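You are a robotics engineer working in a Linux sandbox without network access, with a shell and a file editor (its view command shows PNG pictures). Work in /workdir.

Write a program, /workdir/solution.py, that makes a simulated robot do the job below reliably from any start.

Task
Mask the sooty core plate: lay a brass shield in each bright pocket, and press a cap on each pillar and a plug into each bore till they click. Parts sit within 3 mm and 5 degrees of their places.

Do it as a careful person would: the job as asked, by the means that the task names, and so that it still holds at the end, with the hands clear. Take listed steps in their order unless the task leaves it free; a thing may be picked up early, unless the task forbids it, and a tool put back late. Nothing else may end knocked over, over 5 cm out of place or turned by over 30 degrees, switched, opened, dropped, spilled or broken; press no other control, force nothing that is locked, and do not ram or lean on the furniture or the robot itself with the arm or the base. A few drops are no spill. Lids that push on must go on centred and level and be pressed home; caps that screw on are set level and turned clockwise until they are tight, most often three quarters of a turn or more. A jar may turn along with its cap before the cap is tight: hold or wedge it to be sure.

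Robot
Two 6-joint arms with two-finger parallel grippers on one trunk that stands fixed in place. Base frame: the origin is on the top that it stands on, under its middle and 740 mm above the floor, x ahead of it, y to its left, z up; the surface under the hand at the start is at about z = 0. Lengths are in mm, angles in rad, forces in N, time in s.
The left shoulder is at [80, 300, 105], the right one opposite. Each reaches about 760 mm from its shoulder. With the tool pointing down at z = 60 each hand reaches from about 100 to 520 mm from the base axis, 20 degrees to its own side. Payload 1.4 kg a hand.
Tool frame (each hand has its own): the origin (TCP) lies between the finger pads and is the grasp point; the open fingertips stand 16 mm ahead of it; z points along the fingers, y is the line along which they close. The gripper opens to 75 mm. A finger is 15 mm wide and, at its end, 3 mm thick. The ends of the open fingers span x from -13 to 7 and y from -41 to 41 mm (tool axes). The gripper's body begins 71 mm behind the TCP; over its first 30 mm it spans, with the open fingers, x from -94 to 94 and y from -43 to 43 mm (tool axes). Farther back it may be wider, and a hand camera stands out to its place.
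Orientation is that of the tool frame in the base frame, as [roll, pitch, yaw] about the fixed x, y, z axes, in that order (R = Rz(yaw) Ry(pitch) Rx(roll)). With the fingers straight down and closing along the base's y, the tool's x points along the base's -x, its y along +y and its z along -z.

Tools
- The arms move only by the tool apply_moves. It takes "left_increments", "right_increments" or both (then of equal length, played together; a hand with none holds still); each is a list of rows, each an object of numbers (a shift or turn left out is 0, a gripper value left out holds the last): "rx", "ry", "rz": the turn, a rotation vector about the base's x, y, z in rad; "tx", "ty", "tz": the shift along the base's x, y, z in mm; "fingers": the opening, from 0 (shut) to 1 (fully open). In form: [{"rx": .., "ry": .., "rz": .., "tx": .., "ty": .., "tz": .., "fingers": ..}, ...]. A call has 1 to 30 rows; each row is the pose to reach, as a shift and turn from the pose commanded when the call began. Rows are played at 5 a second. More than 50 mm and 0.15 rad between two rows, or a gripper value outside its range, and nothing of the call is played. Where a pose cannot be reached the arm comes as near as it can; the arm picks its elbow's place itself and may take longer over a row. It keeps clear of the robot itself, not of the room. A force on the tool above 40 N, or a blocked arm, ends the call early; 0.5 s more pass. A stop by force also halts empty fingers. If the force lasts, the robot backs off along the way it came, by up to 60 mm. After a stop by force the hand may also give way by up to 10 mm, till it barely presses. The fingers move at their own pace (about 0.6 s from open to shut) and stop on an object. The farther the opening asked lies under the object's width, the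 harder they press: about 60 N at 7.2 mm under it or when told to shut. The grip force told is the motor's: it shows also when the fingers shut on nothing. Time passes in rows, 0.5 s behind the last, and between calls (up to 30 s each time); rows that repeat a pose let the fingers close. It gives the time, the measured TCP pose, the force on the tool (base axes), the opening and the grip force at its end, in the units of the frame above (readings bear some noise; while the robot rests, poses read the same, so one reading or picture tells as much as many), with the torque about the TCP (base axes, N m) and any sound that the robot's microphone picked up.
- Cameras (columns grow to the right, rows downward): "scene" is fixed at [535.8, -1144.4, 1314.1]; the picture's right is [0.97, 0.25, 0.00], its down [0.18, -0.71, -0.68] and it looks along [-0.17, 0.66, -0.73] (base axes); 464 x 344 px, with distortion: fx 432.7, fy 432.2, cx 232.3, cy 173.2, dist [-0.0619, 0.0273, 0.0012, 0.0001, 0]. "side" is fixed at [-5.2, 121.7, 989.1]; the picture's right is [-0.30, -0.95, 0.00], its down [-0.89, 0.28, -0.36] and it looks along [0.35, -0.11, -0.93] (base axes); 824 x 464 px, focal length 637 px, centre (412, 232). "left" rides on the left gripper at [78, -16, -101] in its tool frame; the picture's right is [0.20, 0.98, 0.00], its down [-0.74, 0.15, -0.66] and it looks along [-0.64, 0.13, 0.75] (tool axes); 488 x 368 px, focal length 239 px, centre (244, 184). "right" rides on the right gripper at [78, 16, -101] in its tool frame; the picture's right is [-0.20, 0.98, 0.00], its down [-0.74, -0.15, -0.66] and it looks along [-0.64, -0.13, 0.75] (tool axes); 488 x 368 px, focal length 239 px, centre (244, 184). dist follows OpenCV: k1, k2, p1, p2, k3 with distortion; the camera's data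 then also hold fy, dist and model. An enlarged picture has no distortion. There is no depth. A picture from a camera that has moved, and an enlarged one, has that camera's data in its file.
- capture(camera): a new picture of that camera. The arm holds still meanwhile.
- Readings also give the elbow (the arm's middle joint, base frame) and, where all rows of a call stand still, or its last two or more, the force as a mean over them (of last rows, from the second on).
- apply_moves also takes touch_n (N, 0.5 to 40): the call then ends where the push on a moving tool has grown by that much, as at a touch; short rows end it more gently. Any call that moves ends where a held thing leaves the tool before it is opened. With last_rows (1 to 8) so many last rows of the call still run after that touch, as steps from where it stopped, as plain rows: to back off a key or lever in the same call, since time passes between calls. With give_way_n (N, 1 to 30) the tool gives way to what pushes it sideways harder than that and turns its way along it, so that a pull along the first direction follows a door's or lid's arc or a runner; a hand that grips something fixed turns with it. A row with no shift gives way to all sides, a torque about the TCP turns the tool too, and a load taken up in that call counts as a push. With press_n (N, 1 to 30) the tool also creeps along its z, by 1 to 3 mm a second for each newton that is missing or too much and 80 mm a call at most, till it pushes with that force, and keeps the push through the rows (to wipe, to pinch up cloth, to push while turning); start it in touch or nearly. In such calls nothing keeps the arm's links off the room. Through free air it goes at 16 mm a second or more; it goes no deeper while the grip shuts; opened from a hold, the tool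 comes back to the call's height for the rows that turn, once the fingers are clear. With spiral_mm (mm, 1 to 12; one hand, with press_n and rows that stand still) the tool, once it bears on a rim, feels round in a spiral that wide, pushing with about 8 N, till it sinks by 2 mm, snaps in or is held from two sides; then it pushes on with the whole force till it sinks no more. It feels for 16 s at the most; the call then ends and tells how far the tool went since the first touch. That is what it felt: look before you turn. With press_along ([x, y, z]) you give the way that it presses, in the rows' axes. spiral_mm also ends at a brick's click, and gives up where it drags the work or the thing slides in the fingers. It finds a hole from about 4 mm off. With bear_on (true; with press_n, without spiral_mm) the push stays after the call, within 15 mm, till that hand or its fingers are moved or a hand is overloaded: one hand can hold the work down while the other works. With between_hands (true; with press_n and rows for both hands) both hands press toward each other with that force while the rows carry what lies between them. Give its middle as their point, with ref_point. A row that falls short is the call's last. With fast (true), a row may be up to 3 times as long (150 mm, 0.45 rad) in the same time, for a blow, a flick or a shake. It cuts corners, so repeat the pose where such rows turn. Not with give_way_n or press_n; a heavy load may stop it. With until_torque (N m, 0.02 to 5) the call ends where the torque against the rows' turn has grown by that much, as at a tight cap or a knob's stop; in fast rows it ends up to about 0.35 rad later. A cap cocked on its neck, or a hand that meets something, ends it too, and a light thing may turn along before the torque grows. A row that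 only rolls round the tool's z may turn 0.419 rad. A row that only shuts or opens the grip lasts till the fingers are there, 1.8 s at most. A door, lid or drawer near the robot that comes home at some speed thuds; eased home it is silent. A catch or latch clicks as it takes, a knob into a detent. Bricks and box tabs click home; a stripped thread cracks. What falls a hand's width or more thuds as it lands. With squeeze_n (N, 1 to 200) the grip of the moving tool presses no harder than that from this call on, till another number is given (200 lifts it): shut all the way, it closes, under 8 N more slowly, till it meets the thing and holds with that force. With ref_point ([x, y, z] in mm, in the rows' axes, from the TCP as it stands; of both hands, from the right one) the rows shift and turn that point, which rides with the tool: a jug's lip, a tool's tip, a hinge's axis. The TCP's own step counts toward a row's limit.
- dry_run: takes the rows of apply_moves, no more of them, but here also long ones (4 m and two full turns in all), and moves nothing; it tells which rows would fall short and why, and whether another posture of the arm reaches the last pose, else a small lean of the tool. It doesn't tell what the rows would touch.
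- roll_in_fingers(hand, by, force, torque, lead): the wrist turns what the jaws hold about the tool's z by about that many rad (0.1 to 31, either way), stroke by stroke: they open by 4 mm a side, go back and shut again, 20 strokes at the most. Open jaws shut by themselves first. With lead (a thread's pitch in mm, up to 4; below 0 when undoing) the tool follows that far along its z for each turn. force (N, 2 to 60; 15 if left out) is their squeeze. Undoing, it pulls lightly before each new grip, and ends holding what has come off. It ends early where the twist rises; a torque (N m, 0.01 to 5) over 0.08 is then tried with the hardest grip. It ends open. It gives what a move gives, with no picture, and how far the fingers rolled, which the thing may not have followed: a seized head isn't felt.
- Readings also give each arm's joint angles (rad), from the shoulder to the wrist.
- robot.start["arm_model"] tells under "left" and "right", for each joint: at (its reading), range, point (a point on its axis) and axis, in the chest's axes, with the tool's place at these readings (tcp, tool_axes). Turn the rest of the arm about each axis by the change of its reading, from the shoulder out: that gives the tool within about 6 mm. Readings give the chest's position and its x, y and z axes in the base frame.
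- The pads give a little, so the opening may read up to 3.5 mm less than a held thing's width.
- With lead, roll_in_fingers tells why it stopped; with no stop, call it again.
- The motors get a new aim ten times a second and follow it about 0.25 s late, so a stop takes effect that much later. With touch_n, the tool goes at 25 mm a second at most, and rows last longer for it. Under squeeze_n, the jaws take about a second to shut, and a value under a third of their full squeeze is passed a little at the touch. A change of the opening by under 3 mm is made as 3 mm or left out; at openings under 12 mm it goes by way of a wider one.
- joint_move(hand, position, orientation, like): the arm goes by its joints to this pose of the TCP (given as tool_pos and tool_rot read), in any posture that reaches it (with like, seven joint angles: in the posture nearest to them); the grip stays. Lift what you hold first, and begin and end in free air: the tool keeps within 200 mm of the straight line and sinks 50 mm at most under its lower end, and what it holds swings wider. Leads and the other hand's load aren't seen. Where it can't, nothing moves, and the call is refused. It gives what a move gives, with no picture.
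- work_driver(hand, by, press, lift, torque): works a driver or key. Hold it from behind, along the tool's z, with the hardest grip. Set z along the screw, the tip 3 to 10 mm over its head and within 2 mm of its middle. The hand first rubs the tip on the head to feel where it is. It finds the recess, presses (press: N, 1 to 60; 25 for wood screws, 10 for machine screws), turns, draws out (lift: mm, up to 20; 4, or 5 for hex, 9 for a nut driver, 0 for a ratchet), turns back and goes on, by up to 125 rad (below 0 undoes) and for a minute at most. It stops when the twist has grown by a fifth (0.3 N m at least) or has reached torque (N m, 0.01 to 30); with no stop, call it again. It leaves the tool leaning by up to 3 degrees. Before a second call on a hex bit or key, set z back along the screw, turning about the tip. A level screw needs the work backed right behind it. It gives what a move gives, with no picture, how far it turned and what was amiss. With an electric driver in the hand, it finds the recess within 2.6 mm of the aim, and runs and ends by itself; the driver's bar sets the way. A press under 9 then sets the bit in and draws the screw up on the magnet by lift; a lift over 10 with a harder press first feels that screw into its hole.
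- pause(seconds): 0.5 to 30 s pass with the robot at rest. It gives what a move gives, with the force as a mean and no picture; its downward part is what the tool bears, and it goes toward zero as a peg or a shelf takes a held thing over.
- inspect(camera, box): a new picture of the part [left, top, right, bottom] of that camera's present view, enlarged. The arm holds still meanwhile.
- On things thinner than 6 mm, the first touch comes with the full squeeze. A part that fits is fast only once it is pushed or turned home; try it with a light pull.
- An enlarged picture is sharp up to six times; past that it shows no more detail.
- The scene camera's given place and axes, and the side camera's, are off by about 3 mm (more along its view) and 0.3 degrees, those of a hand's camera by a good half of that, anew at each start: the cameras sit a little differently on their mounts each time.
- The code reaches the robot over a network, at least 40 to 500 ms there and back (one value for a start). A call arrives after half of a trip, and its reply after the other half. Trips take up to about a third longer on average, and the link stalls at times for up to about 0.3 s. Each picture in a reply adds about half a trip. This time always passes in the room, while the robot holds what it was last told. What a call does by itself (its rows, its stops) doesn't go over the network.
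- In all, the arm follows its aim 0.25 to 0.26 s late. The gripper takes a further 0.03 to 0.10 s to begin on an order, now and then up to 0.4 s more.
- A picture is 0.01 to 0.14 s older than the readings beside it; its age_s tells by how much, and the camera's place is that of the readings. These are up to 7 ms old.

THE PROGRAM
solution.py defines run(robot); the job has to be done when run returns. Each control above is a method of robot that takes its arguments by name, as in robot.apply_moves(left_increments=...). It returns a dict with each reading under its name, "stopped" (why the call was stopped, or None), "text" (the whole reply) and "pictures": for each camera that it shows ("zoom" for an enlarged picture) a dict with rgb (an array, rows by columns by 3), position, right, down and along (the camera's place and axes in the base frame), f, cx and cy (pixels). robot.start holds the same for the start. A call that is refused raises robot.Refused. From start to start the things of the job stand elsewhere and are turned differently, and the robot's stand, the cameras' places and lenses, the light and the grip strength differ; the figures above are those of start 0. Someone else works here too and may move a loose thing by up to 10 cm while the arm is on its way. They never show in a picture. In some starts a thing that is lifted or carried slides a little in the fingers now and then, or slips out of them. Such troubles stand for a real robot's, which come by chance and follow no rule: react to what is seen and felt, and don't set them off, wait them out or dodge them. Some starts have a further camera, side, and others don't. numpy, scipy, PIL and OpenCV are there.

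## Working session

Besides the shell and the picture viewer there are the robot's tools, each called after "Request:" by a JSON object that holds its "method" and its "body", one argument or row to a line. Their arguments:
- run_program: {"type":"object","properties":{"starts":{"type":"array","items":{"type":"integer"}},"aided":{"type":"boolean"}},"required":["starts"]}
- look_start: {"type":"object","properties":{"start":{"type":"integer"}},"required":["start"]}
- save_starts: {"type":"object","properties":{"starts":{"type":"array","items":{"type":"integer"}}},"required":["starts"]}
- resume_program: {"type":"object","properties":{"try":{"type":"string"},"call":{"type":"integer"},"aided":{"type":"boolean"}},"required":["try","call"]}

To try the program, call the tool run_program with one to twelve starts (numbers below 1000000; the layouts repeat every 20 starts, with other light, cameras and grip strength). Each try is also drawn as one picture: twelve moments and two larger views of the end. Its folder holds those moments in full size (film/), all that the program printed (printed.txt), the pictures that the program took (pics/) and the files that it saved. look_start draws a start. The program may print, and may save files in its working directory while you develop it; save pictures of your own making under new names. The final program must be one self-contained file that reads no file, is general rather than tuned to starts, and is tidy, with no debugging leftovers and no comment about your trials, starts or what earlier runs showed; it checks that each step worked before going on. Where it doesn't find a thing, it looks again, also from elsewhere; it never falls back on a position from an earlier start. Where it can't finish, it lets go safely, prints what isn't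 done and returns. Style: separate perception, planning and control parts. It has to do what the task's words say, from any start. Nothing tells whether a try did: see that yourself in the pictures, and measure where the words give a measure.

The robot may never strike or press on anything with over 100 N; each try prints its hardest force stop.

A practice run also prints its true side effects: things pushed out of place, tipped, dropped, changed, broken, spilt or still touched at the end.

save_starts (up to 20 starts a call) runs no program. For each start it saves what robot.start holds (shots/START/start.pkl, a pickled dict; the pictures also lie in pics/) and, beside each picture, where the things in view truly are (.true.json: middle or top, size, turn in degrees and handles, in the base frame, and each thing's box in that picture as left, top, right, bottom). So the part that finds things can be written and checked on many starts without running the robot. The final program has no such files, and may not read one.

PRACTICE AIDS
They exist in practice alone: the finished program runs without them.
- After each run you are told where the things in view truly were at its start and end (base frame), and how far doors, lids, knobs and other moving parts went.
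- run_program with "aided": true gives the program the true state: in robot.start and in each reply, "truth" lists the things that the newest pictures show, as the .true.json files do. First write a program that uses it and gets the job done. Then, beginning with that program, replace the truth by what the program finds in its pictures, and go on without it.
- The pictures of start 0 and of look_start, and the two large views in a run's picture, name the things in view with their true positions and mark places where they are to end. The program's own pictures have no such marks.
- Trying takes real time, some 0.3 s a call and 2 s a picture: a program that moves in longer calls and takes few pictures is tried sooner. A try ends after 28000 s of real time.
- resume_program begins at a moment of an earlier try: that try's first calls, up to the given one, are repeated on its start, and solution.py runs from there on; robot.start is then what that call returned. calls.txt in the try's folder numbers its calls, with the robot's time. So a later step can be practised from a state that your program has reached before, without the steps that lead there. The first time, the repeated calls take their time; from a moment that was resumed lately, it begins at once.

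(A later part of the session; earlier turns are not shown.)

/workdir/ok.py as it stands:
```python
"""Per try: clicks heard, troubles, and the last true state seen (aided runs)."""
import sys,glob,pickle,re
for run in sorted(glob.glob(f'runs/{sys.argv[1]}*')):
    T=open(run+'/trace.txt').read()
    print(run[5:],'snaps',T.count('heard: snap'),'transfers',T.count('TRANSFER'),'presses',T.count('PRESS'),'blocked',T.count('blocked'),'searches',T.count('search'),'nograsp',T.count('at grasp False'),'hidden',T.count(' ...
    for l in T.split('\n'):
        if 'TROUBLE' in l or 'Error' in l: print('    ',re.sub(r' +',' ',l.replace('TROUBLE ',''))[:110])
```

```bash
cd /workdir && python ok.py 014 && wc -l src/*.py && cat build.sh && cat src/devtail.py 2>/dev/null || cat devtail.py
```

```text
014_start10 snaps 8 transfers 13 presses 8 blocked 0 searches 0 nograsp 0 hidden 0
     [49 p32 t84] the round shield does not show in the fingers as it should
     [50 p32 t86] apply_moves stopped in row 1 (left hand): the held thing left the tool; the commanded pose is now
014_start11 snaps 8 transfers 24 presses 8 blocked 9 searches 0 nograsp 0 hidden 0
     [205 p65 t236] the oblong shield does not go onto its seat
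014_start13 snaps 8 transfers 13 presses 8 blocked 0 searches 1 nograsp 0 hidden 0
014_start17 snaps 8 transfers 13 presses 8 blocked 0 searches 0 nograsp 1 hidden 0
     [247 p116 t347] the cap is not where it was
014_start18 snaps 8 transfers 15 presses 8 blocked 0 searches 0 nograsp 0 hidden 0
     [453 p194 t708] the small plug sits too far askew in the fingers
     [510 p217 t794] the small plug is not where it was
014_start4 snaps 8 transfers 12 presses 8 blocked 1 searches 0 nograsp 0 hidden 0
     [83 p44 t106] apply_moves stopped in row 5 (right hand): the held thing left the tool; the commanded pose is n
014_start8 snaps 8 transfers 13 presses 9 blocked 0 searches 0 nograsp 0 hidden 0
     [224 p104 t322] apply_moves stopped in row 5 (left hand): the held thing left the tool; the commanded pose is 
     [388 p171 t543] the large plug has not gone home
    10 src/00_head.py
   148 src/10_geometry.py
    78 src/20_shapes.py
   111 src/25_kinds.py
   138 src/30_edges.py
   108 src/40_fixture.py
   320 src/45_parts.py
   219 src/47_scene.py
   118 src/50_calibration.py
   114 src/60_space.py
   117 src/62_grasps.py
   154 src/65_routes.py
   202 src/70_arm.py
   194 src/80_work.py
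   269 src/85_skills.py
   153 src/90_job.py
  2453 total
#!/bin/bash
# usage: build.sh [experiment files]
cd /workdir; (for f in src/[0-9]*.py; do cat $f; echo; echo; done; cat devtail.py; [ -n "$1" ] && cat "$@") > solution.py; python -m py_compile solution.py


# ---- development only ----
import pickle, time, traceback
np.set_printoptions(precision=2, suppress=True, linewidth=220)
LOG = []; TR = open('trace.txt', 'w'); ROB = None
class Rec:
    def __init__(s, r):
        s.Refused = r.Refused; s.r = r; s.start = r.start; s.n = 0; s.pic = 0; s.t = r.start.get('time_s', 0); s.start0 = r.start; s.last_truth = r.start.get('truth'); s.keep(('start', {}, r.start))
    def keep(s, e):
        n, k, r = e; r = dict(r)
        if r.get('pictures'): r['pictures'] = {c: {a: b for a, b in p.items() if a != 'rgb'} for c, p in r['pictures'].items()}
        r.pop('arm_model', None); LOG.append((n, k, r))
    def __getattr__(s, name):
        def f(**k):
            r = getattr(s.r, name)(**k); s.n += 1; s.keep((name, k, r)); s.t = r.get('time_s', s.t)
            if r.get('pictures'): s.pic += 1
            if r.get('truth'): s.last_truth = r['truth']
            extra = [l for l in r['text'].split('\n') if not l.startswith(('left_', 'right_', 'chest', 'time_s', 'truth')) and 'joints allow' not in l]
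            if name not in ('capture', 'inspect') and (r['stopped'] or any(extra)): trace('  reply', r['stopped'], ' / '.join(extra)[:400])
            return r
        return f
def trace(*w):
    o = ' '.join(f'{x:.2f}' if isinstance(x, (float, np.floating)) else str(x) for x in w)
    TR.write(f'[{ROB.n} p{ROB.pic} t{ROB.t:.0f}] {o}\n'); TR.flush()
_run = globals().get('run')
def run(robot):
    global ROB
    ROB = Rec(robot)
    try: globals().get('experiment', _run)(ROB)
    except Exception: trace(traceback.format_exc()); print(traceback.format_exc()[-600:])
    finally: pickle.dump(LOG, open('log.pkl', 'wb')); pickle.dump(FITS, open('fits.pkl', 'wb')); print('cpu', round(time.process_time()))

FITS = []; _fit = fit_part
def fit_part(guess, v, doubt, reach=3.0, far_side=False):
    import sys
    r = _fit(guess, v, doubt, reach, far_side); f = sys._getframe(1); names = [f.f_code.co_name, f.f_back.f_code.co_name, f.f_back.f_back.f_code.co_name]; who = ([n for n in names if n in ("see_load", "find_again", "pick")] + [""])[0]
    if who and not (FITS and FITS[-1]['call'] == ROB.n):
        FITS.append(dict(who=who, call=ROB.n, pic=ROB.pic, kind=guess.kind.name, guess=guess.place, found=r.place, share=r.share, camera=v.camera, f=v.picture.f, centre=v.picture.centre, cast=v.picture.cast, screens=[(s.corners.astype(np.float32), s.planes.astype(np.float32)) for s in v.screens], truth=ROB.last_truth, doubt=doubt))
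    return r
```

```bash
cd /workdir && cat src/00_head.py src/10_geometry.py src/20_shapes.py src/25_kinds.py src/30_edges.py
```

```text
"""Mask the sooty core plate: shields into the pockets, plugs into the bores, caps onto the pillars."""

from dataclasses import dataclass, replace
from itertools import permutations

import cv2
import numpy as np
from scipy.optimize import minimize
from scipy.spatial import ConvexHull
from scipy.spatial.transform import Rotation
# ----------------------------------------------------------------------------
# Geometry helpers and the arm's kinematics (mm, rad; poses are 4 x 4 matrices)
# ----------------------------------------------------------------------------

UP = np.array([0.0, 0.0, 1.0])
SIDE = {"left": 1.0, "right": -1.0}
JOINT_LOW = np.array([-2.583, -1.536, 0.035, -1.536, 0.035, -2.059])
JOINT_HIGH = np.array([3.019, 2.059, 3.054, 1.536, 3.107, 2.059])
UPPER_ARM, FOREARM, WRIST = 264.0, np.array([245.0, 0.0, 60.0]), 74.0
FLANGE_TO_TCP = np.array([166.3, 0.0, -44.0])
FLANGE_AXES = np.array([[0.0, 0.0, 1.0], [0.0, 1.0, 0.0], [-1.0, 0.0, 0.0]])
TOOL_DOWN = np.diag([-1.0, 1.0, -1.0])


def unit(v):
    return v / np.maximum(np.linalg.norm(v, axis=-1, keepdims=True), 1e-9)


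def rot(axis, angle):
    """Rotations about coordinate axis 0, 1 or 2 by any array of angles."""
    angle = np.asarray(angle, float)
    i, j = (axis + 1) % 3, (axis + 2) % 3
    matrix = np.zeros(angle.shape + (3, 3))
    matrix[..., axis, axis] = 1.0
    matrix[..., i, i] = matrix[..., j, j] = np.cos(angle)
    matrix[..., j, i] = np.sin(angle)
    matrix[..., i, j] = -np.sin(angle)
    return matrix


def turn(vector):
    return cv2.Rodrigues(np.asarray(vector, float))[0]


def turn_vector(matrix):
    return Rotation.from_matrix(matrix).as_rotvec()


def pose(axes, origin):
    axes, origin = np.asarray(axes, float), np.asarray(origin, float)
    matrix = np.zeros(np.broadcast_shapes(axes.shape[:-2], origin.shape[:-1]) + (4, 4))
    matrix[..., :3, :3], matrix[..., :3, 3], matrix[..., 3, 3] = axes, origin, 1.0
    return matrix


def inverse(matrix):
    axes = np.swapaxes(matrix[..., :3, :3], -1, -2)
    return pose(axes, -apply_axes(axes, matrix[..., :3, 3]))


def apply_axes(axes, vector):
    return (axes @ np.asarray(vector, float)[..., None])[..., 0]


def carry(matrix, points):
    """Points (n x 3) moved by one pose or by a stack of poses."""
    return points @ np.swapaxes(matrix[..., :3, :3], -1, -2) + matrix[..., None, :3, 3]


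def shifted(matrix, shift):
    return pose(matrix[..., :3, :3], matrix[..., :3, 3] + shift)


def nudged(matrix, step):
    """The pose shifted by step[:3] and turned about its origin by step[3:]."""
    return pose(turn(step[3:]) @ matrix[:3, :3], matrix[:3, 3] + step[:3])


def difference(goal, start):
    """The step for which nudged(start, step) is the goal."""
    return np.concatenate([goal[:3, 3] - start[:3, 3], turn_vector(goal[:3, :3] @ start[:3, :3].T)])


def angle_between(a, b):
    return np.arccos(np.clip(np.sum(unit(a) * unit(b), -1), -1.0, 1.0))


def turned_onto(axes, goal):
    """The axes after the least turn that takes their z to the goal."""
    return turn(unit(np.cross(axes[:, 2], goal)) * angle_between(axes[:, 2], goal)) @ axes


def wrapped(angle, period=2 * np.pi):
    return (angle + period / 2) % period - period / 2


def tool_axes(heading, lean):
    """Fingers down, camera behind; a positive lean points them toward the heading."""
    return rot(2, heading) @ rot(1, -np.asarray(lean, float)) @ TOOL_DOWN


def shoulder(hand):
    return np.array([60.0, 300.0 * SIDE[hand], 105.0])


def chain(hand, q):
    """Tool pose, points on the joint axes and these axes, for joint angles (... x 6)."""
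    side, q = SIDE[hand], np.asarray(q, float)
    steps = (
        (2, -side, 0.0, (20.0, 0.0, 0.0)),
        (1, 1.0, 0.0, (0.0, 0.0, UPPER_ARM)),
        (1, 1.0, np.pi / 2, FOREARM),
        (1, 1.0, 0.0, (WRIST, 0.0, 0.0)),
        (2, side, np.pi / 2, (0.0, 0.0, 0.0)),
        (0, -side, 0.0, FLANGE_TO_TCP),
    )
    axes, point = np.eye(3), shoulder(hand) + np.zeros(q.shape[:-1] + (3,))
    points, directions = [], []
    for i, (axis, sense, zero, link) in enumerate(steps):
        axes = axes @ rot(axis, sense * (q[..., i] - zero))
        points.append(point)
        directions.append(sense * axes[..., axis])
        point = point + apply_axes(axes, link)
    return pose(axes @ FLANGE_AXES, point), np.stack(points, -2), np.stack(directions, -2)


def forward(hand, q):
    return chain(hand, q)[0]


def jacobian(hand, q):
    tool, points, axes = chain(hand, q)
    return np.concatenate([np.cross(axes, tool[:3, 3] - points), axes], 1).T


def joints_for(hand, tool):
    """Joint angles (elbow up) for tool poses; not a number where the arm is too short."""
    side, axes = SIDE[hand], tool[..., :3, :3]
    wrist = tool[..., :3, 3] - apply_axes(axes @ FLANGE_AXES.T, FLANGE_TO_TCP) - shoulder(hand)
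    bearing = np.arctan2(wrist[..., 1], wrist[..., 0])
    local = rot(2, -bearing) @ axes @ FLANGE_AXES.T
    swing = np.arcsin(np.clip(local[..., 1, 0], -1.0, 1.0))
    pitch = np.arctan2(-local[..., 2, 0], local[..., 0, 0])
    rest = rot(2, -swing) @ rot(1, -pitch) @ local
    roll = np.arctan2(rest[..., 2, 1], rest[..., 1, 1])
    out = np.hypot(wrist[..., 0], wrist[..., 1]) - 20.0 - WRIST * np.cos(pitch)
    high = wrist[..., 2] + WRIST * np.sin(pitch)
    span = np.hypot(out, high)
    cosine = (span**2 + UPPER_ARM**2 - FOREARM @ FOREARM) / (2 * span * UPPER_ARM)
    upper = np.arctan2(out, high) - np.arccos(np.where(abs(cosine) < 0.995, cosine, np.nan))
    fore = np.arctan2(UPPER_ARM * np.cos(upper) - high, out - UPPER_ARM * np.sin(upper))
    fore = fore + np.arctan2(FOREARM[2], FOREARM[0])
    return np.stack([-side * bearing, upper, fore - upper + np.pi / 2, pitch - fore,
                     side * swing + np.pi / 2, -side * roll], -1)


def joint_margin(q):
    return np.nan_to_num(np.minimum(q - JOINT_LOW, JOINT_HIGH - q).min(-1), nan=-1.0)
# ----------------------------------------------------------------------------
# Shapes of the hand, the fixture and the parts.  The work frame lies on the
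# table under the plate's middle, x across the plate, y along it, z up.
# ----------------------------------------------------------------------------


class Convex:
    """A convex solid, kept as its corners and its face planes."""

    def __init__(self, corners, planes=None):
        self.corners = np.asarray(corners, float)
        if planes is None:
            planes = np.unique(ConvexHull(self.corners).equations.round(5), axis=0)
        self.planes = planes

    def moved(self, matrix):
        normals = self.planes[:, :3] @ matrix[:3, :3].T
        planes = np.column_stack([normals, self.planes[:, 3] - normals @ matrix[:3, 3]])
        return Convex(carry(matrix, self.corners), planes)

    def hides(self, eye, points, margin=0.0):
        """Which points the solid, grown by the margin, hides from the eye."""
        start = self.planes[:, :3] @ eye + self.planes[:, 3] - margin
        rate = (points - eye) @ self.planes[:, :3].T
        share = -start / np.where(abs(rate) < 1e-9, 1e-9, rate)
        enter = np.where(rate <= -1e-9, share, 0.0).max(1)
        leave = np.where(rate > -1e-9, share, 1.0).min(1)
        return np.maximum(enter, 0.0) < np.minimum(leave, 1.0)


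def circle(radius, height, centre=(0.0, 0.0), count=36):
    angles = np.arange(count) * 2 * np.pi / count
    return np.column_stack([centre[0] + radius * np.cos(angles), centre[1] + radius * np.sin(angles),
                            np.full(count, float(height))])


def rectangle(half, height, centre=(0.0, 0.0)):
    signs = np.array([[1, 1], [-1, 1], [-1, -1], [1, -1]], float)
    return np.column_stack([signs * half + centre, np.full(4, float(height))])


def turned(profile, centre=(0.0, 0.0), count=36):
    return Convex(np.vstack([circle(r, z, centre, count) for r, z in profile]))


def block(half, low, high, centre=(0.0, 0.0)):
    return Convex(np.vstack([rectangle(half, low, centre), rectangle(half, high, centre)]))


BOARD_HALF, BOARD_TOP = np.array([130.0, 330.0]), 12.0
PLATE_HALF, PLATE_TOP = np.array([70.0, 105.0]), 36.0
PILLAR_TOP, PILLAR_CHAMFER = 66.3, 1.9
POCKET_FLOOR = 30.0
RING_TOP = 22.0
RINGS = ((-60.0, 270.0, 10.4, 14.4), (80.0, -275.0, 10.4, 14.4),
         (5.0, -190.0, 6.9, 10.9), (-70.0, -275.0, 6.9, 10.9))
PILLARS = ((48.0, 80.0, 8.0), (-48.0, 80.0, 8.0), (-48.0, -80.0, 8.0), (48.0, -80.0, 11.0))
BORES = ((50.0, 0.0, 6.0), (-50.0, 0.0, 6.0), (0.0, 80.0, 9.5), (0.0, -80.0, 9.5))
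ROUND_POCKET = (0.0, -28.0, 20.5)
OBLONG_POCKET = (0.0, 28.0, np.array([25.5, 16.5]))

BOARD = Convex(np.vstack([rectangle(BOARD_HALF - inset, z) for inset, z in
                          ((2.5, 1.0), (0.7, 1.8), (0, 3.5), (0, 10.0), (0.7, 11.7), (2.5, 12.5))]))
PLATE = block(PLATE_HALF, BOARD_TOP + 0.9, PLATE_TOP)
PILLAR_SOLIDS = [turned([(r, PLATE_TOP), (r, PILLAR_TOP)], (x, y), 12) for x, y, r in PILLARS]
RING_SOLIDS = [turned([(r, BOARD_TOP), (r, RING_TOP)], (x, y), 12) for x, y, _, r in RINGS]

# Cuts through one finger: z, least x, greatest x and thickness, in the tool frame.
FINGER_CUTS = ((16, -4, 6, 3), (0, -19, 7, 6), (-20, -38, 8, 11), (-35, -55, 9, 17),
               (-50, -93, 9, 25), (-66, -94, 9, 27))
FINGERS = [Convex([(x, sense * y, z) for z, back, front, thick in FINGER_CUTS
                   for x in (back, front) for y in (0, thick)]) for sense in (1, -1)]
PALM = block((52.0, 45.0), -86.0, -64.0, (-43.0, 0.0))


def hand_solids(tool, gap):
    slides = [tool @ pose(np.eye(3), (0.0, sense * gap / 2, 0.0)) for sense in (1, -1)]
    return [finger.moved(slide) for finger, slide in zip(FINGERS, slides)] + [PALM.moved(tool)]


@dataclass(eq=False)
class Kind:
    """One sort of part.  Its frame has the origin in the middle of its foot and z toward its top.

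    `entry` and `release` are the foot's heights over a seat at which it enters and is let go;
    `leeway` is the tilt from which it falls upright when it is let go on level ground;
    `face` is the outline of a shield's upper face; `holders` are the rings in which plugs are kept.
    """

    name: str
    colour: str
    solids: list
    grip_height: float
    grip_radius: float
    seats: tuple
    entry: float
    release: float
    leeway: float
    mouth: float = 0.0
    oblong: bool = False
    face: np.ndarray = None
    holders: tuple = ()

    def __post_init__(self):
        self.corners = np.vstack([solid.corners for solid in self.solids])
        self.height = self.corners[:, 2].max()
        self.middle, self.grip = UP * self.height / 2, UP * self.grip_height
        self.radius = np.linalg.norm(self.corners - self.middle, axis=1).max()
        self.clicks = self.colour != "brass"


def spots_at(features, height):
    return tuple(np.array([x, y, height]) for x, y, *_ in features)


def shield(name, pocket):
    oblong = np.ndim(pocket[2]) > 0
    outline, size = rectangle if oblong else circle, pocket[2] - 0.5
    leaf = Convex(np.vstack([outline(size, 0.0), outline(size, 6.0)]))
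    knob = turned([(7.0, 6.0), (7.0, 23.9), (5.9, 25.0)])
    return Kind(name, "brass", [leaf, knob], 18.0, 7.0, spots_at([pocket], POCKET_FLOOR),
                entry=PLATE_TOP - POCKET_FLOOR, release=0.0, leeway=0.0, oblong=oblong, face=outline(size - 0.2 * oblong, 5.7))


def cap(name, colour, radius, pillars):
    body = turned([(radius, 0.0), (radius, 32.0), (radius - 1.25, 33.25)])
    foot = PLATE_TOP + 1.1
    return Kind(name, colour, [body], 23.0, radius, spots_at(pillars, foot),
                entry=PILLAR_TOP - foot, release=15.0, leeway=0.36, mouth=pillars[0][2] + 0.5)


def plug(name, colour, stem, head, bores, rings):
    solids = [turned([(stem - 1.5, 0.0), (stem, 1.5), (stem, 14.0)]),
              turned([(head, 14.0), (head + 0.5, 15.8), (head + 0.5, 26.5), (head, 28.0), (head - 1.0, 29.0)])]
    return Kind(name, colour, solids, 23.0, head, spots_at(bores, PLATE_TOP - 14.0),
                entry=14.0, release=6.0, leeway=(stem - 4.5) / 22.0, holders=spots_at(rings, BOARD_TOP))


KINDS = (
    shield("round shield", ROUND_POCKET),
    shield("oblong shield", OBLONG_POCKET),
    cap("wide cap", "orange", 15.0, PILLARS[3:]),
    cap("cap", "red", 12.0, PILLARS[:3]),
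    plug("large plug", "blue", 9.0, 13.5, BORES[2:], RINGS[:2]),
    plug("small plug", "green", 5.45, 10.0, BORES[:2], RINGS[2:]),
)


@dataclass(eq=False)
class Part:
    kind: Kind
    place: np.ndarray
    share: float = 0.0
    end_known: bool = True
    home: bool = False

    @property
    def middle(self):
        return carry(self.place, self.kind.middle[None])[0]

    @property
    def grip(self):
        return carry(self.place, self.kind.grip[None])[0]

    @property
    def top(self):
        return carry(self.place, UP[None] * self.kind.height)[0]

    @property
    def tilt(self):
        return angle_between(self.place[:3, 2], UP)

    @property
    def solids(self):
        return [solid.moved(self.place) for solid in self.kind.solids]


def ground_height(point):
    """The height of the table, board or plate under a point."""
    for half, top in ((PLATE_HALF, PLATE_TOP), (BOARD_HALF, BOARD_TOP)):
        if np.all(abs(point[:2]) < half):
            return top
    return 0.0


def resting(kind, axes, spot):
    """The place of a part with these axes whose middle is over the spot and which touches the ground."""
    origin = np.append(spot[:2] - (axes @ kind.middle)[:2], ground_height(spot) - (kind.corners @ axes[2]).min())
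    return pose(axes, origin)
# ----------------------------------------------------------------------------
# Perception: fitting the edges of a known shape to pictures
# ----------------------------------------------------------------------------


class Picture:
    """One picture with its lens; the camera's pose is kept apart, as it has to be found."""

    def __init__(self, data, cast=(0.0, 0.0)):
        self.cast = cast
        self.rgb = np.ascontiguousarray(data["rgb"][..., :3], np.float32)
        self.f = float(data["f"])
        self.centre = np.array([data["cx"], data["cy"]], float) - 0.5
        self.size = np.array(self.rgb.shape[1::-1], float)
        left, _, right = np.linalg.svd(np.stack([data["right"], data["down"], data["along"]], 1))
        self.told_pose = pose(left @ right, data["position"])

    def project(self, camera, points):
        local = (points - camera[:3, 3]) @ camera[:3, :3]
        return self.f * local[..., :2] / np.maximum(local[..., 2:], 1e-3) + self.centre

    def rays(self, camera, pixels):
        flat = (np.asarray(pixels, float) - self.centre) / self.f
        return np.concatenate([flat, np.ones(flat.shape[:-1] + (1,))], -1) @ camera[:3, :3].T

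    def contains(self, pixels, border=0.0):
        return np.all((pixels >= border) & (pixels <= self.size - 1 - border), -1)

    def colours_at(self, pixels):
        pixels = np.clip(pixels, -9.0, 9999.0).astype(np.float32)
        return cv2.remap(self.rgb, pixels[..., 0], pixels[..., 1], cv2.INTER_LINEAR,
                         borderMode=cv2.BORDER_REPLICATE)


@dataclass
class Edges:
    """Points on edges.  The colour mix `rise` grows from an edge's left to its right side."""

    points: np.ndarray
    tangents: np.ndarray
    rise: np.ndarray
    group: np.ndarray

    def __getitem__(self, keep):
        return Edges(self.points[keep], self.tangents[keep], self.rise[keep], self.group[keep])

    def __len__(self):
        return len(self.points)

    @staticmethod
    def joined(pieces):
        names = ("points", "tangents", "rise", "group")
        return Edges(*(np.concatenate([getattr(piece, name) for piece in pieces]) for name in names))

    def unhidden(self, eye, solids, margin):
        keep = np.ones(len(self), bool)
        for solid in solids:
            keep &= ~solid.hides(eye, self.points, margin)
        return self[keep]


def loop_edges(corners, spacing, rise, group=0):
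    """Points along a closed line that runs counter-clockwise as the camera sees it."""
    sides = np.roll(corners, -1, 0) - corners
    ends = np.cumsum(np.linalg.norm(sides, axis=1))
    count = max(int(ends[-1] / spacing), 8)
    way = (np.arange(count) + 0.5) * ends[-1] / count
    index = np.searchsorted(ends, way)
    tangents = unit(sides)[index]
    points = corners[index] + sides[index] - tangents * (ends[index] - way)[:, None]
    return Edges(points, tangents, np.tile(np.asarray(rise, float), (count, 1)), np.full(count, group))


def outline_edges(solid, eye, spacing, rise, group=0):
    """The outline of a convex solid as seen from the eye."""
    towards = solid.corners - eye
    ahead = unit(unit(towards).mean(0))
    if (towards @ ahead).min() < 1.0:
        ahead = -UP
    across = unit(np.cross(ahead, (0.37, 0.61, 0.23)))
    flat = towards @ np.column_stack([across, np.cross(across, ahead)]) / (towards @ ahead)[:, None]
    order = cv2.convexHull((1000 * flat).astype(np.float32), returnPoints=False)[:, 0]
    return loop_edges(solid.corners[order], spacing, rise, group)


def edge_normals(picture, camera, edges):
    pixels = picture.project(camera, edges.points)
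    along = unit(picture.project(camera, edges.points + 0.1 * edges.tangents) - pixels)
    return pixels, np.column_stack([-along[:, 1], along[:, 0]])


def edge_strengths(picture, pixels, normals, rise, reach):
    """The signed contrast across each edge, for every shift from -reach to reach pixels."""
    offsets = np.arange(-reach - 1, reach + 2)
    line = pixels[:, None] + offsets[None, :, None] * normals[:, None]
    aside = np.column_stack([normals[:, 1], -normals[:, 0]])[:, None]
    colours = sum(picture.colours_at(line + k * aside) for k in (-1, 0, 1)) / 3
    value = np.einsum("nkc,nc->nk", colours, rise)
    slope = (value[:, 2:] - value[:, :-2]) * picture.contains(line[:, 1:-1], 1.0)
    light = colours.mean(2)
    return slope, slope / ((light[:, 2:] + light[:, :-2]) / 2 + 25.0)


def match_edges(picture, camera, edges, reach):
    """For each edge point in view: how far off its edge lies (pixels) and how clear it is."""
    pixels, normals = edge_normals(picture, camera, edges)
    seen = picture.contains(pixels, 3.0)
    edges, pixels, normals = edges[seen], pixels[seen], normals[seen]
    if not len(edges):
        return edges, normals, np.zeros(0), np.zeros(0)
    slope, contrast = edge_strengths(picture, pixels, normals, edges.rise, reach + 1)
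    before, middle, after = slope[:, :-2], slope[:, 1:-1], slope[:, 2:]
    clear = np.where((middle >= before) & (middle > after), np.clip(contrast[:, 1:-1], 0, 0.6), 0.0)
    offsets = np.arange(-reach, reach + 1)
    best = np.argmax(np.sqrt(clear) * np.exp(-0.5 * (offsets / reach) ** 2), 1)
    rows = np.arange(len(best))
    bend = np.minimum(before + after - 2 * middle, -1e-6)[rows, best]
    fine = np.clip(0.5 * (before - after)[rows, best] / bend, -0.5, 0.5)
    return edges, normals, offsets[best] + fine, np.clip((clear[rows, best] - 0.04) / 0.12, 0.0, 1.0)


def point_rates(picture, camera, points, normals):
    """How far (pixels) an edge moves along its normal for each mm that its point moves."""
    local = (points - camera[:3, 3]) @ camera[:3, :3]
    inward = -np.sum(normals * local[:, :2], 1) / local[:, 2]
    return np.column_stack([normals, inward]) @ camera[:3, :3].T * (picture.f / local[:, 2:])


def robust_step(rates, misses, clear, groups, tolerance, prior, pull):
    """A least-squares step that ignores stray edges; one group counts as a few points at most."""
    weights, step = clear, np.zeros(rates.shape[1])
    crowd = 1.0 + np.bincount(groups, clear)[groups] / 12.0
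    for _ in range(4):
        weights = clear / (1.0 + ((misses - rates @ step) / tolerance) ** 2) ** 2
        weighted = rates.T * (weights / crowd / tolerance**2)
        information = weighted @ rates
        step = np.linalg.solve(information + prior, weighted @ misses + prior @ pull)
    return step, information, weights
```

```bash
cd /workdir && cat src/40_fixture.py src/45_parts.py
```

```text
# ----------------------------------------------------------------------------
# Perception: where a hand's camera is, from the board and the plate
# ----------------------------------------------------------------------------

BRIGHTER = np.full(3, 1 / 3)
WARMER = np.array([0.7, 0.0, -0.7])


def rim_edges(corners, eye, spacing, group, depth, focal):
    """The rim of a hollow, with the width (pixels) of the wall seen under each point."""
    edges = loop_edges(corners, spacing, BRIGHTER, group)
    sight = edges.points - eye
    outward = np.cross(edges.tangents, UP)
    return edges, focal * depth * np.sum(outward * sight, 1) / np.sum(sight**2, 1)


def fixture_edges(eye, focal, filled, with_board=True):
    """The edges of the plate (and board) that show from the eye; filled places are left out."""
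    pieces = [outline_edges(PLATE, eye, 4.0, BRIGHTER, 0)]
    top, wall = rim_edges(rectangle(PLATE_HALF, PLATE_TOP), eye, 4.0, 4, PLATE_TOP - BOARD_TOP, focal)
    top.rise[:] = -0.6 * BRIGHTER - WARMER
    pieces.append(top[wall < -4.0])
    for edges in pieces:
        edges.group += np.round(np.arctan2(edges.tangents[:, 1], edges.tangents[:, 0]) * 2 / np.pi).astype(int) % 4
    for i, (x, y, radius) in enumerate(BORES):
        if (x, y) not in filled:
            pieces.append(loop_edges(circle(radius, PLATE_TOP, (x, y)), 2.0, BRIGHTER, 8 + i))
    for i, (x, y, size) in enumerate((ROUND_POCKET, OBLONG_POCKET)):
        if (x, y) not in filled:
            corners = (rectangle if i else circle)(size, PLATE_TOP, (x, y))
            rim, wall = rim_edges(corners, eye, 3.0, 12 + i, PLATE_TOP - POCKET_FLOOR, focal)
            sunk = (PLATE_TOP - POCKET_FLOOR) * UP + 0.55 * np.cross(rim.tangents, UP)
            floor = Edges(rim.points - (wall > 0)[:, None] * sunk, rim.tangents, -rim.rise, rim.group)
            pieces += [rim[wall > 4.0], floor[(wall < 0.0) | (wall > 3.0)]]
    edges = Edges.joined(pieces)
    if with_board:
        pieces = [outline_edges(BOARD, eye, 7.0, WARMER, 14)]
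        heading = np.arctan2(pieces[0].tangents[:, 1], pieces[0].tangents[:, 0])
        pieces[0].group += np.round(heading * 2 / np.pi).astype(int) % 4
        for i, (x, y, inner, outer) in enumerate(RINGS):
            rim, wall = rim_edges(circle(inner, RING_TOP, (x, y)), eye, 2.5, 18 + i, 10.0, focal)
            brim, side = rim_edges(circle(outer, RING_TOP, (x, y)), eye, 2.5, 18 + i, 10.0, focal)
            brim.rise *= -1
            pieces += [rim[wall > 2.0], brim[side < -2.0]]
        edges = Edges.joined([edges, Edges.joined(pieces).unhidden(eye, [PLATE], 3.0)])
    tops = [loop_edges(circle(r - PILLAR_CHAMFER, PILLAR_TOP, (x, y)), 2.0, -BRIGHTER, 22 + i)
            for i, (x, y, r) in enumerate(PILLARS) if (x, y) not in filled]
    edges = Edges.joined([edges.unhidden(eye, PILLAR_SOLIDS, 2.0)] + tops)
    return edges[abs(edges.tangents[:, 2]) < 0.5]


def best_camera_turn(picture, camera, edges, reach):
    """The small turn of the camera under which the most edges fall on edges of the picture."""
    pixels, normals = edge_normals(picture, camera, edges)
    seen = picture.contains(pixels, 3.0)
    if seen.sum() < 15:
        return camera
    edges, pixels, normals = edges[seen], pixels[seen], normals[seen]
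    span = 2 * reach + 4
    contrast = edge_strengths(picture, pixels, normals, edges.rise, span)[1]
    contrast = cv2.dilate(np.clip(contrast, 0.0, 0.3).astype(np.float32), np.ones((1, 3)))
    contrast = cv2.blur(contrast, (3, 1)) / np.sqrt(1.0 + np.bincount(edges.group)[edges.group] / 12.0)[:, None]
    rates = np.cross(point_rates(picture, camera, edges.points, normals), edges.points - camera[:3, 3])
    grid = np.arange(-reach, reach + 1, 2.0 + reach // 20) / picture.f
    turns = np.stack(np.meshgrid(grid, grid, grid[len(grid) // 2 % 2::2]), -1).reshape(-1, 3) @ camera[:3, :3].T
    index = np.clip(np.rint(turns @ rates.T).astype(np.int32) + span, 0, 2 * span)
    scores = contrast[np.arange(len(edges)), index].sum(1)
    scores *= 1.0 - 0.05 * np.sum(turns**2, 1) * (picture.f / reach) ** 2
    return nudged(camera, np.concatenate([np.zeros(3), turns[np.argmax(scores)]]))


@dataclass
class CameraFit:
    camera: np.ndarray
    information: np.ndarray
    matched: float
    share: float


def fit_camera(pictures, guess, doubt, solids, filled=(), with_board=True, reach=12):
    """Refine the camera's pose; `doubt` is the covariance of the guess, `solids` hide edges."""
    prior = np.linalg.inv(doubt)

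    def visible(camera, picture, margin):
        edges = fixture_edges(camera[:3, 3], picture.f, filled, with_board)
        ahead = (edges.points - camera[:3, 3]) @ camera[:3, 2] > 30.0
        edges = edges[ahead & picture.contains(picture.project(camera, edges.points), -margin)]
        return edges.unhidden(camera[:3, 3], solids(camera), 2.5)

    camera = best_camera_turn(pictures[0], guess, visible(guess, pictures[0], 0), reach)
    information, weights, views = np.zeros((6, 6)), np.zeros(1), []
    for stage, (span, tolerance) in enumerate(((8, 3.0), (6, 2.0), (4, 1.2), (3, 0.8), (3, 0.6), (3, 0.6))):
        if stage % 2 == 0:
            views = [(picture, visible(camera, picture, 8)) for picture in pictures[:1 if stage < 2 else None]]
        rows = []
        for picture, edges in views:
            scale = np.sqrt(picture.f / pictures[0].f)
            edges, normals, misses, clear = match_edges(picture, camera, edges, int(span * scale))
            rates = point_rates(picture, camera, edges.points, normals)
            rates = np.column_stack([-rates, np.cross(rates, edges.points - camera[:3, 3])])
            rows.append((rates / scale, misses / scale, clear, edges.group))
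        rates, misses, clear, groups = (np.concatenate(column) for column in zip(*rows))
        if len(misses) < 10:
            return CameraFit(guess, np.zeros((6, 6)), 0.0, 0.0)
        step, information, weights = robust_step(rates, misses, clear, groups, tolerance, prior,
                                                 difference(guess, camera))
        camera = nudged(camera, step)
    return CameraFit(camera, information, weights.sum(), weights.mean())
# ----------------------------------------------------------------------------
# Perception: finding the parts by colour and fitting their shapes
# ----------------------------------------------------------------------------

# Hues are the logarithms of red and blue over green, counted from the board's hue.
TABLE_HUE = np.array([0.31, -0.46])
# Mixes of red, green and blue that are higher on a part than on anything around it.
TINTS = {"red": (1.0, -1.5, 0.0), "orange": (0.9, -0.7, -1.0), "brass": (-0.25, 1.1, -1.5),
         "blue": (-0.4, -0.9, 0.9), "green": (-0.9, 1.0, -0.6)}


def hues(picture):
    rgb = cv2.GaussianBlur(picture.rgb, (0, 0), 0.7) + 4.0
    return np.log(rgb[..., ::2] / rgb[..., 1:2]), rgb


def board_hue(picture):
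    """The board's hue under this camera's colour cast: the bluest common hue that has the table's beside it."""
    hue, rgb = hues(picture)
    hue = hue[(rgb[..., 1] > 70.0) & (rgb.max(2) < 252.0)]

    def support(centre, width):
        return np.exp(-0.5 * np.sum((hue[::7] - centre) ** 2, 1) / width**2).sum()

    choices = [np.array([red, blue]) for red in np.arange(-0.32, 0.1, 0.02) for blue in np.arange(-0.1, 0.3, 0.02)]
    best = max(choices, key=lambda choice: support(choice, 0.02) * (support(choice + TABLE_HUE, 0.05) + 20.0))
    near = hue[np.linalg.norm(hue - best, axis=1) < 0.06]
    return np.median(near, 0) if len(near) else best


def colour_masks(picture):
    """Where each colour of interest shows."""
    hue, rgb = hues(picture)
    hue = hue - picture.cast
    red, blue = hue[..., 0], hue[..., 1]
    rules = {"red": (red > 0.5) & (blue > -0.62 * red),
             "orange": (red > np.maximum(0.47, 0.32 - 0.23 * blue)) & (blue < -0.62 * red),
             "brass": (red > -0.05) & (red < 0.32 - 0.23 * blue) & (blue < -0.42 - 0.9 * np.minimum(red, 0.4)),
             "board": (np.hypot(red, blue) < 0.1) & (rgb[..., 1] > 45.0),
             "glare": rgb[..., :2].min(2) > 240.0,
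             "blue": (blue > 0.22) & (red < 0.15),
             "green": (red < -0.15) & (blue < -0.1) & (red + blue < -0.45)}
    masks = {colour: rule & (rgb.max(2) > 20.0) for colour, rule in rules.items()}
    return dict(masks, dark=rgb.max(2) < 32.0)


class View:
    """A picture whose camera has been placed, with the solids that may hide parts from it."""

    def __init__(self, picture, camera, screens):
        self.picture, self.camera, self.screens = picture, camera, screens
        self.eye = camera[:3, 3]
        self.masks = colour_masks(picture)
        self.covered = self.shadow(screens, 0.01 * picture.f)
        self.near_covered = self.shadow(screens, 0.07 * picture.f)

    def project(self, points):
        return self.picture.project(self.camera, points)

    def scale_at(self, point):
        """Pixels to the millimetre."""
        return self.picture.f / max((point - self.eye) @ self.camera[:3, 2], 1.0)

    def point_at(self, pixel, height):
        ray = self.picture.rays(self.camera, pixel)
        return self.eye + ray * (height - self.eye[2]) / min(ray[2], -1e-3)

    def in_the_open(self, pixel):
        """Whether a part at this pixel would show nearly whole."""
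        size = int(15.0 * self.scale_at(self.point_at(pixel, BOARD_TOP + 13.0)))
        column, row = np.rint(pixel).astype(int)
        return (self.picture.contains(pixel, size)
                and self.covered[row - size:row + size + 1, column - size:column + size + 1].mean() < 0.15)

    def shadow(self, solids, margin=0.0):
        """The pixels that these solids take up."""
        image = np.zeros(self.picture.rgb.shape[:2], np.uint8)
        for solid in solids:
            ahead = (solid.corners - self.eye) @ self.camera[:3, 2] > 5.0
            if ahead.sum() > 2:
                outline = cv2.convexHull(np.clip(self.project(solid.corners[ahead]) * 8, -4e4, 4e4).astype(np.int32))
                cv2.fillConvexPoly(image, outline, 1, shift=3)
                if margin >= 0.5:
                    cv2.polylines(image, [outline], True, 1, int(2 * margin), shift=3)
        return image > 0


def part_outline(part, eye, far_side):
    """The outline of a part.

    A shield's sides mirror what is round them, so its upper face is taken; its near edges gleam,
    so the far ones alone may be asked for.
    """
    kind, solids, tint = part.kind, part.solids, np.array(TINTS[part.kind.colour])
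    if kind.face is not None and unit(eye - part.middle) @ part.place[:3, 2] > 0.3:
        face = loop_edges(carry(part.place, kind.face), 1.0, -tint).unhidden(eye, solids[1:], 0.6)
        nearness = np.sum(np.cross(face.tangents, part.place[:3, 2]) * unit(eye - face.points), 1)
        return face[nearness < 0.15] if far_side else face
    pieces = []
    for solid in solids:
        edges = outline_edges(solid, eye, 1.0, -tint)
        beyond = eye + 2.0 * (edges.points - eye)
        for other in solids:
            if other is not solid:
                keep = ~other.hides(eye, beyond, 0.4)
                edges, beyond = edges[keep], beyond[keep]
        pieces.append(edges)
    return Edges.joined(pieces)


def part_edges(part, view, far_side=False):
    """The outline of a part, less what is hidden."""
    edges = part_outline(part, view.eye, far_side)
    edges = edges.unhidden(view.eye, view.screens, 1.0).unhidden(view.eye, [PLATE], -1.5)
    across = edges.tangents @ view.camera[:3, :2]
    edges.group = np.round(np.arctan2(across[:, 1], across[:, 0]) * 4 / np.pi).astype(int) % 8
    return edges


def with_local_contrast(edges, view, width):
    """The edges, each looking for the change of colour that is seen across it."""
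    pixels, normals = edge_normals(view.picture, view.camera, edges)
    sides = pixels[:, None] + normals[:, None] * (width * np.array([[-1.0], [-1.5], [1.0], [1.5]]))
    colours = view.picture.colours_at(sides)
    change = colours[:, 2:].sum(1) - colours[:, :2].sum(1)
    fitting = np.sum(change * edges.rise, 1, keepdims=True) > 0
    rise = np.where(fitting, 0.6 * unit(change) + 0.3 * edges.rise, edges.rise)
    return Edges(edges.points, edges.tangents, rise, edges.group)


def fit_part(guess, view, doubt, reach=3.0, far_side=False):
    """Refine a part's place.  `doubt` is the covariance of its middle and axes; `reach` is in mm."""
    kind, prior = guess.kind, np.linalg.inv(doubt)
    to_foot = pose(np.eye(3), -kind.middle)
    start = centred = guess.place @ inverse(to_foot)
    finest = 0.15 if kind.face is None else 0.3
    for span, tolerance in ((reach, reach / 2), (reach, reach / 3), (0.6 * reach, reach / 5),
                            (1.2, 0.35), (0.8, 0.05 + finest), (0.6, finest), (0.6, finest)):
        scale = view.scale_at(centred[:3, 3])
        edges = part_edges(Part(kind, centred @ to_foot), view, far_side)
        if span < 1.0 and len(edges):
            edges = with_local_contrast(edges, view, 1.0 + 0.4 * scale)
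        edges, normals, misses, clear = match_edges(view.picture, view.camera, edges, int(span * scale) + 2)
        if len(misses) < 12:
            return replace(guess, share=0.0)
        rates = point_rates(view.picture, view.camera, edges.points, normals)
        rates = np.column_stack([rates, np.cross(edges.points - centred[:3, 3], rates)])
        step, _, weights = robust_step(rates, misses, clear, edges.group, np.hypot(tolerance * scale, 0.5),
                                       prior, difference(start, centred))
        centred = nudged(centred, step)
    return replace(guess, place=centred @ to_foot, share=weights.mean())


def doubt_of(shift, swing, axes=np.eye(3)):
    """A covariance from the spreads along and about these axes."""
    frame = np.kron(np.eye(2), axes)
    return frame * np.concatenate([np.broadcast_to(shift, 3), np.broadcast_to(swing, 3)]) ** 2 @ frame.T


def likely_axes(kind):
    """Ways in which a part may have come to rest."""
    headings = np.arange(16) * np.pi / 8
    spins = (0.0, np.pi / 2) if kind.oblong else (0.0,)
    level = [rot(2, heading) @ rot(1, tilt) for tilt in (0.0, np.pi)
             for heading in (np.arange(12) * np.pi / 12 if kind.oblong else (0.0,))]
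    tilts = (1.05, np.pi / 2, 2.1) if kind.clicks else (0.4, np.pi / 2, 2.2)
    return level + [rot(2, heading) @ rot(1, tilt) @ rot(2, spin)
                    for tilt in tilts for heading in headings for spin in spins]


def rough_places(kind, view, mask, pixel, count):
    """The places near a pixel at which the part's shadow fits the mask best."""
    spot = view.point_at(pixel, BOARD_TOP + 13.0)
    spot = view.point_at(pixel, ground_height(spot) + 13.0)
    shrink = 20.0 / (kind.radius * view.scale_at(spot))
    warp = np.column_stack([shrink * np.eye(2), 56.0 - shrink * np.asarray(pixel)])
    evidence = np.where(mask, 1.0, np.where(view.covered, 0.0, -1.0)).astype(np.float32)
    evidence = cv2.warpAffine(cv2.GaussianBlur(evidence, (0, 0), 0.4 / shrink), warp, (112, 112))
    ranked = []
    for axes in likely_axes(kind):
        part = Part(kind, resting(kind, axes, spot))
        centre = view.project(part.middle)
        stencil = np.zeros((65, 65), np.uint8)
        for solid in kind.solids:
            corners = (view.project(carry(part.place, solid.corners)) - centre) * shrink + 32.0
            cv2.fillConvexPoly(stencil, cv2.convexHull((corners * 8).astype(np.int32)), 1, shift=3)
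        fringe = cv2.dilate(stencil, np.ones((7, 7))) - stencil
        scores = cv2.matchTemplate(evidence, (stencil - 0.6 * fringe).astype(np.float32), cv2.TM_CCORR)
        _, score, _, corner = cv2.minMaxLoc(scores)
        middle = view.point_at(pixel + (np.array(corner) - 24.0) / shrink, part.middle[2])
        ranked.append((score, Part(kind, shifted(part.place, middle - part.middle))))
    return [part for _, part in sorted(ranked, key=lambda entry: -entry[0])[:count]]


def flipped(part):
    """The part turned end for end about the middle of its thickest piece."""
    heights = part.kind.solids[-1].corners[:, 2]
    return replace(part, place=part.place @ pose(rot(0, np.pi), (heights.min() + heights.max()) * UP))


def end_in_view(part, view, spots):
    """Whether the top of a cap or of a plug's head faces the camera, and the pixels of spots (x, y) on the end that does.

    Spots that do not show well are not numbers.
    """
    heights = part.kind.solids[-1].corners[:, 2]
    ends = carry(part.place, np.outer((heights.min(), heights.max()), UP))
    facing = unit(view.eye - ends.mean(0)) @ part.place[:3, 2]
    points = ends[int(facing > 0)] + spots[:, :2] @ part.place[:3, :2].T
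    pixels = view.project(points)
    seen = view.picture.contains(pixels) & (abs(facing) > 0.3)
    for screen in view.screens:
        seen &= ~screen.hides(view.eye, points, 1.0)
    return facing > 0, np.where(seen[:, None], pixels, np.nan)


def with_mouth_checked(part, view):
    """A cap turned end for end if the end that faces the camera says so: its mouth is dark."""
    kind, lights = part.kind, []
    for radius in (0.65 * kind.mouth, 0.6 * kind.mouth + 0.4 * kind.grip_radius):
        top_shows, pixels = end_in_view(part, view, circle(radius, 0.0))
        pixels = pixels[~np.isnan(pixels[:, 0])]
        if len(pixels) < 12:
            return part
        lights.append(np.median(view.picture.colours_at(pixels[None])[..., 0]) + 1.0)
    ratio = lights[0] / lights[1]
    if 0.75 < ratio < 0.85:
        return part
    return replace(flipped(part) if (ratio < 0.8) == top_shows else part, end_known=True)


def right_end_shows(plug, view):
    """From -1 to 1: how well the end that faces the camera suits a plug.  Its top is plain, its stem is not."""
    spots = np.vstack([circle(radius, 0.0, count=int(80 * radius)) for radius in np.arange(0.1, 0.75, 0.06)])[:, :2]
    top_shows, pixels = end_in_view(plug, view, plug.kind.grip_radius * spots)
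    seen = ~np.isnan(pixels[:, 0])
    if seen.mean() < 0.6:
        return 0.0
    light = cv2.GaussianBlur(view.picture.rgb.max(2), (0, 0), 0.3 * view.scale_at(plug.middle))
    pixels, (x, y) = pixels[None, seen].astype(np.float32), spots[seen].T
    light = np.log(cv2.remap(light, pixels[..., 0], pixels[..., 1], cv2.INTER_LINEAR)[0] + 6.0)
    shading = np.column_stack([np.ones_like(x), x, y, x * x, x * y, y * y])
    pattern = light - shading @ np.linalg.lstsq(shading, light, rcond=None)[0]
    return np.clip(np.log(np.ptp(np.percentile(pattern, (8, 92))) / 0.22) / 0.6, -1.0, 1.0) * (-1.0 if top_shows else 1.0)


def with_ends_checked(part, view, mask):
    """The part, turned end for end if that suits the picture better."""
    if part.kind.mouth:
        return with_mouth_checked(part, view)
    if not part.kind.clicks:
        return part
    other = fit_part(flipped(part), view, doubt_of(4.0, 0.15), 2.5)
    return max((part, other), key=lambda fit: fit.share + overlap(fit, view, mask)
               + 0.14 * right_end_shows(fit, view) + 0.1 * (fit is part))


def overlap(part, view, mask):
    """How well the part's shadow and the patch of colour under it agree, from 0 to 1; dark pixels tell little."""
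    solids = part.solids
    if ground_height(part.middle) == PLATE_TOP:
        solids = [Convex(np.maximum(solid.corners, (-np.inf, -np.inf, PLATE_TOP)), solid.planes) for solid in solids]
    shadow, around = view.shadow(solids), view.shadow(solids, 4.0 * view.scale_at(part.middle))
    bare = shadow & ~mask & ~view.covered
    return (mask & shadow).sum() / max((mask & around).sum() + bare.sum() - 0.8 * (bare & view.masks["dark"]).sum(), 1)


def convincing(part, view, mask):
    """Whether edges and colour together show that the part is there."""
    agreement = overlap(part, view, mask)
    trace("  fit", part.share, agreement)
    return part.share > 0.3 and agreement > 0.6 and part.share + agreement > 1.12


def fit_on_seat(kind, seat, view, mask):
    """The part as it would stand on a seat, at the height that suits the picture best."""
    guesses = [Part(kind, pose(np.eye(3), seat + height * UP)) for height in np.arange(0.0, kind.entry + 2.0, 2.0)]
    guess = max(guesses, key=lambda part: overlap(part, view, mask))
    aside, swing = (0.4, 0.04) if kind.clicks else (1.0, 0.08)
    return fit_part(guess, view, doubt_of((aside, aside, 4.0), swing), 2.5)


def fit_level(guess, view):
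    """Refine the place of a part whose height and tilt are known."""
    return fit_part(guess, view, doubt_of((2.0, 2.0, 0.05), (0.001, 0.001, 0.1)), 2.5, guess.kind.oblong)


def fit_held(guess, view, mask, tool):
    """The part as it sits in the fingers; it may have slid down in them or, less likely, have swung."""
    kind, axes = guess.kind, tool[:3, :3]
    spin = np.pad(0.04**2 * np.outer(*2 * [guess.place[:3, 2]]), (3, 0))
    if kind.clicks:
        doubt = doubt_of((1.5, 1.0, 1.5), (0.01, 0.05, 0.01), axes)
    else:
        doubt = doubt_of((0.04, 0.04, 2.0), 0.001) + doubt_of((0.0, 0.5, 0.0), 0.0, axes)
    fits = [fit_part(replace(guess, place=shifted(guess.place, -slide * UP)), view, doubt + spin, 2.0, kind.oblong)
            for slide in (0.0, 2.0, 4.5)]
    merits = [fit.share + overlap(fit, view, mask) - 0.03 * i for i, fit in enumerate(fits)]
    if max(merits) < 1.35:
        fits.append(fit_part(guess, view, doubt_of((6.0, 1.0, 6.0), (0.01, 0.3, 0.01), axes) + spin, 7.0))
        merits.append(fits[-1].share + overlap(fits[-1], view, mask) - 0.2)
    return fits[np.argmax(merits)]


def recognise(kinds, view, mask, pixel):
    """The part that best explains the patch of colour round a pixel."""
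    fits = []
    for kind in kinds:
        for guess in rough_places(kind, view, mask, pixel, 8):
            part = fit_part(guess, view, doubt_of(12.0, 0.35))
            sunk = abs(carry(part.place, kind.corners)[:, 2].min() - ground_height(part.middle))
            fits.append((part.share + 2.0 * overlap(part, view, mask) - 0.02 * max(sunk - 14.0, 0.0)
                         + 0.1 * (part.tilt < 0.2), part))
        for seat in kind.seats + kind.holders:
            if np.linalg.norm(view.project(seat + kind.grip) - pixel) < 35.0 * view.scale_at(seat):
                part = fit_on_seat(kind, seat, view, mask)
                fits.append((part.share + 2.0 * overlap(part, view, mask) + 0.15, part))
    part = max(fits, key=lambda entry: entry[0])[1]
    checked = with_ends_checked(replace(part, end_known=not part.kind.mouth), view, mask)
    return fit_part(checked, view, doubt_of(12.0, 0.35), 1.2) if part.kind.mouth else checked
```

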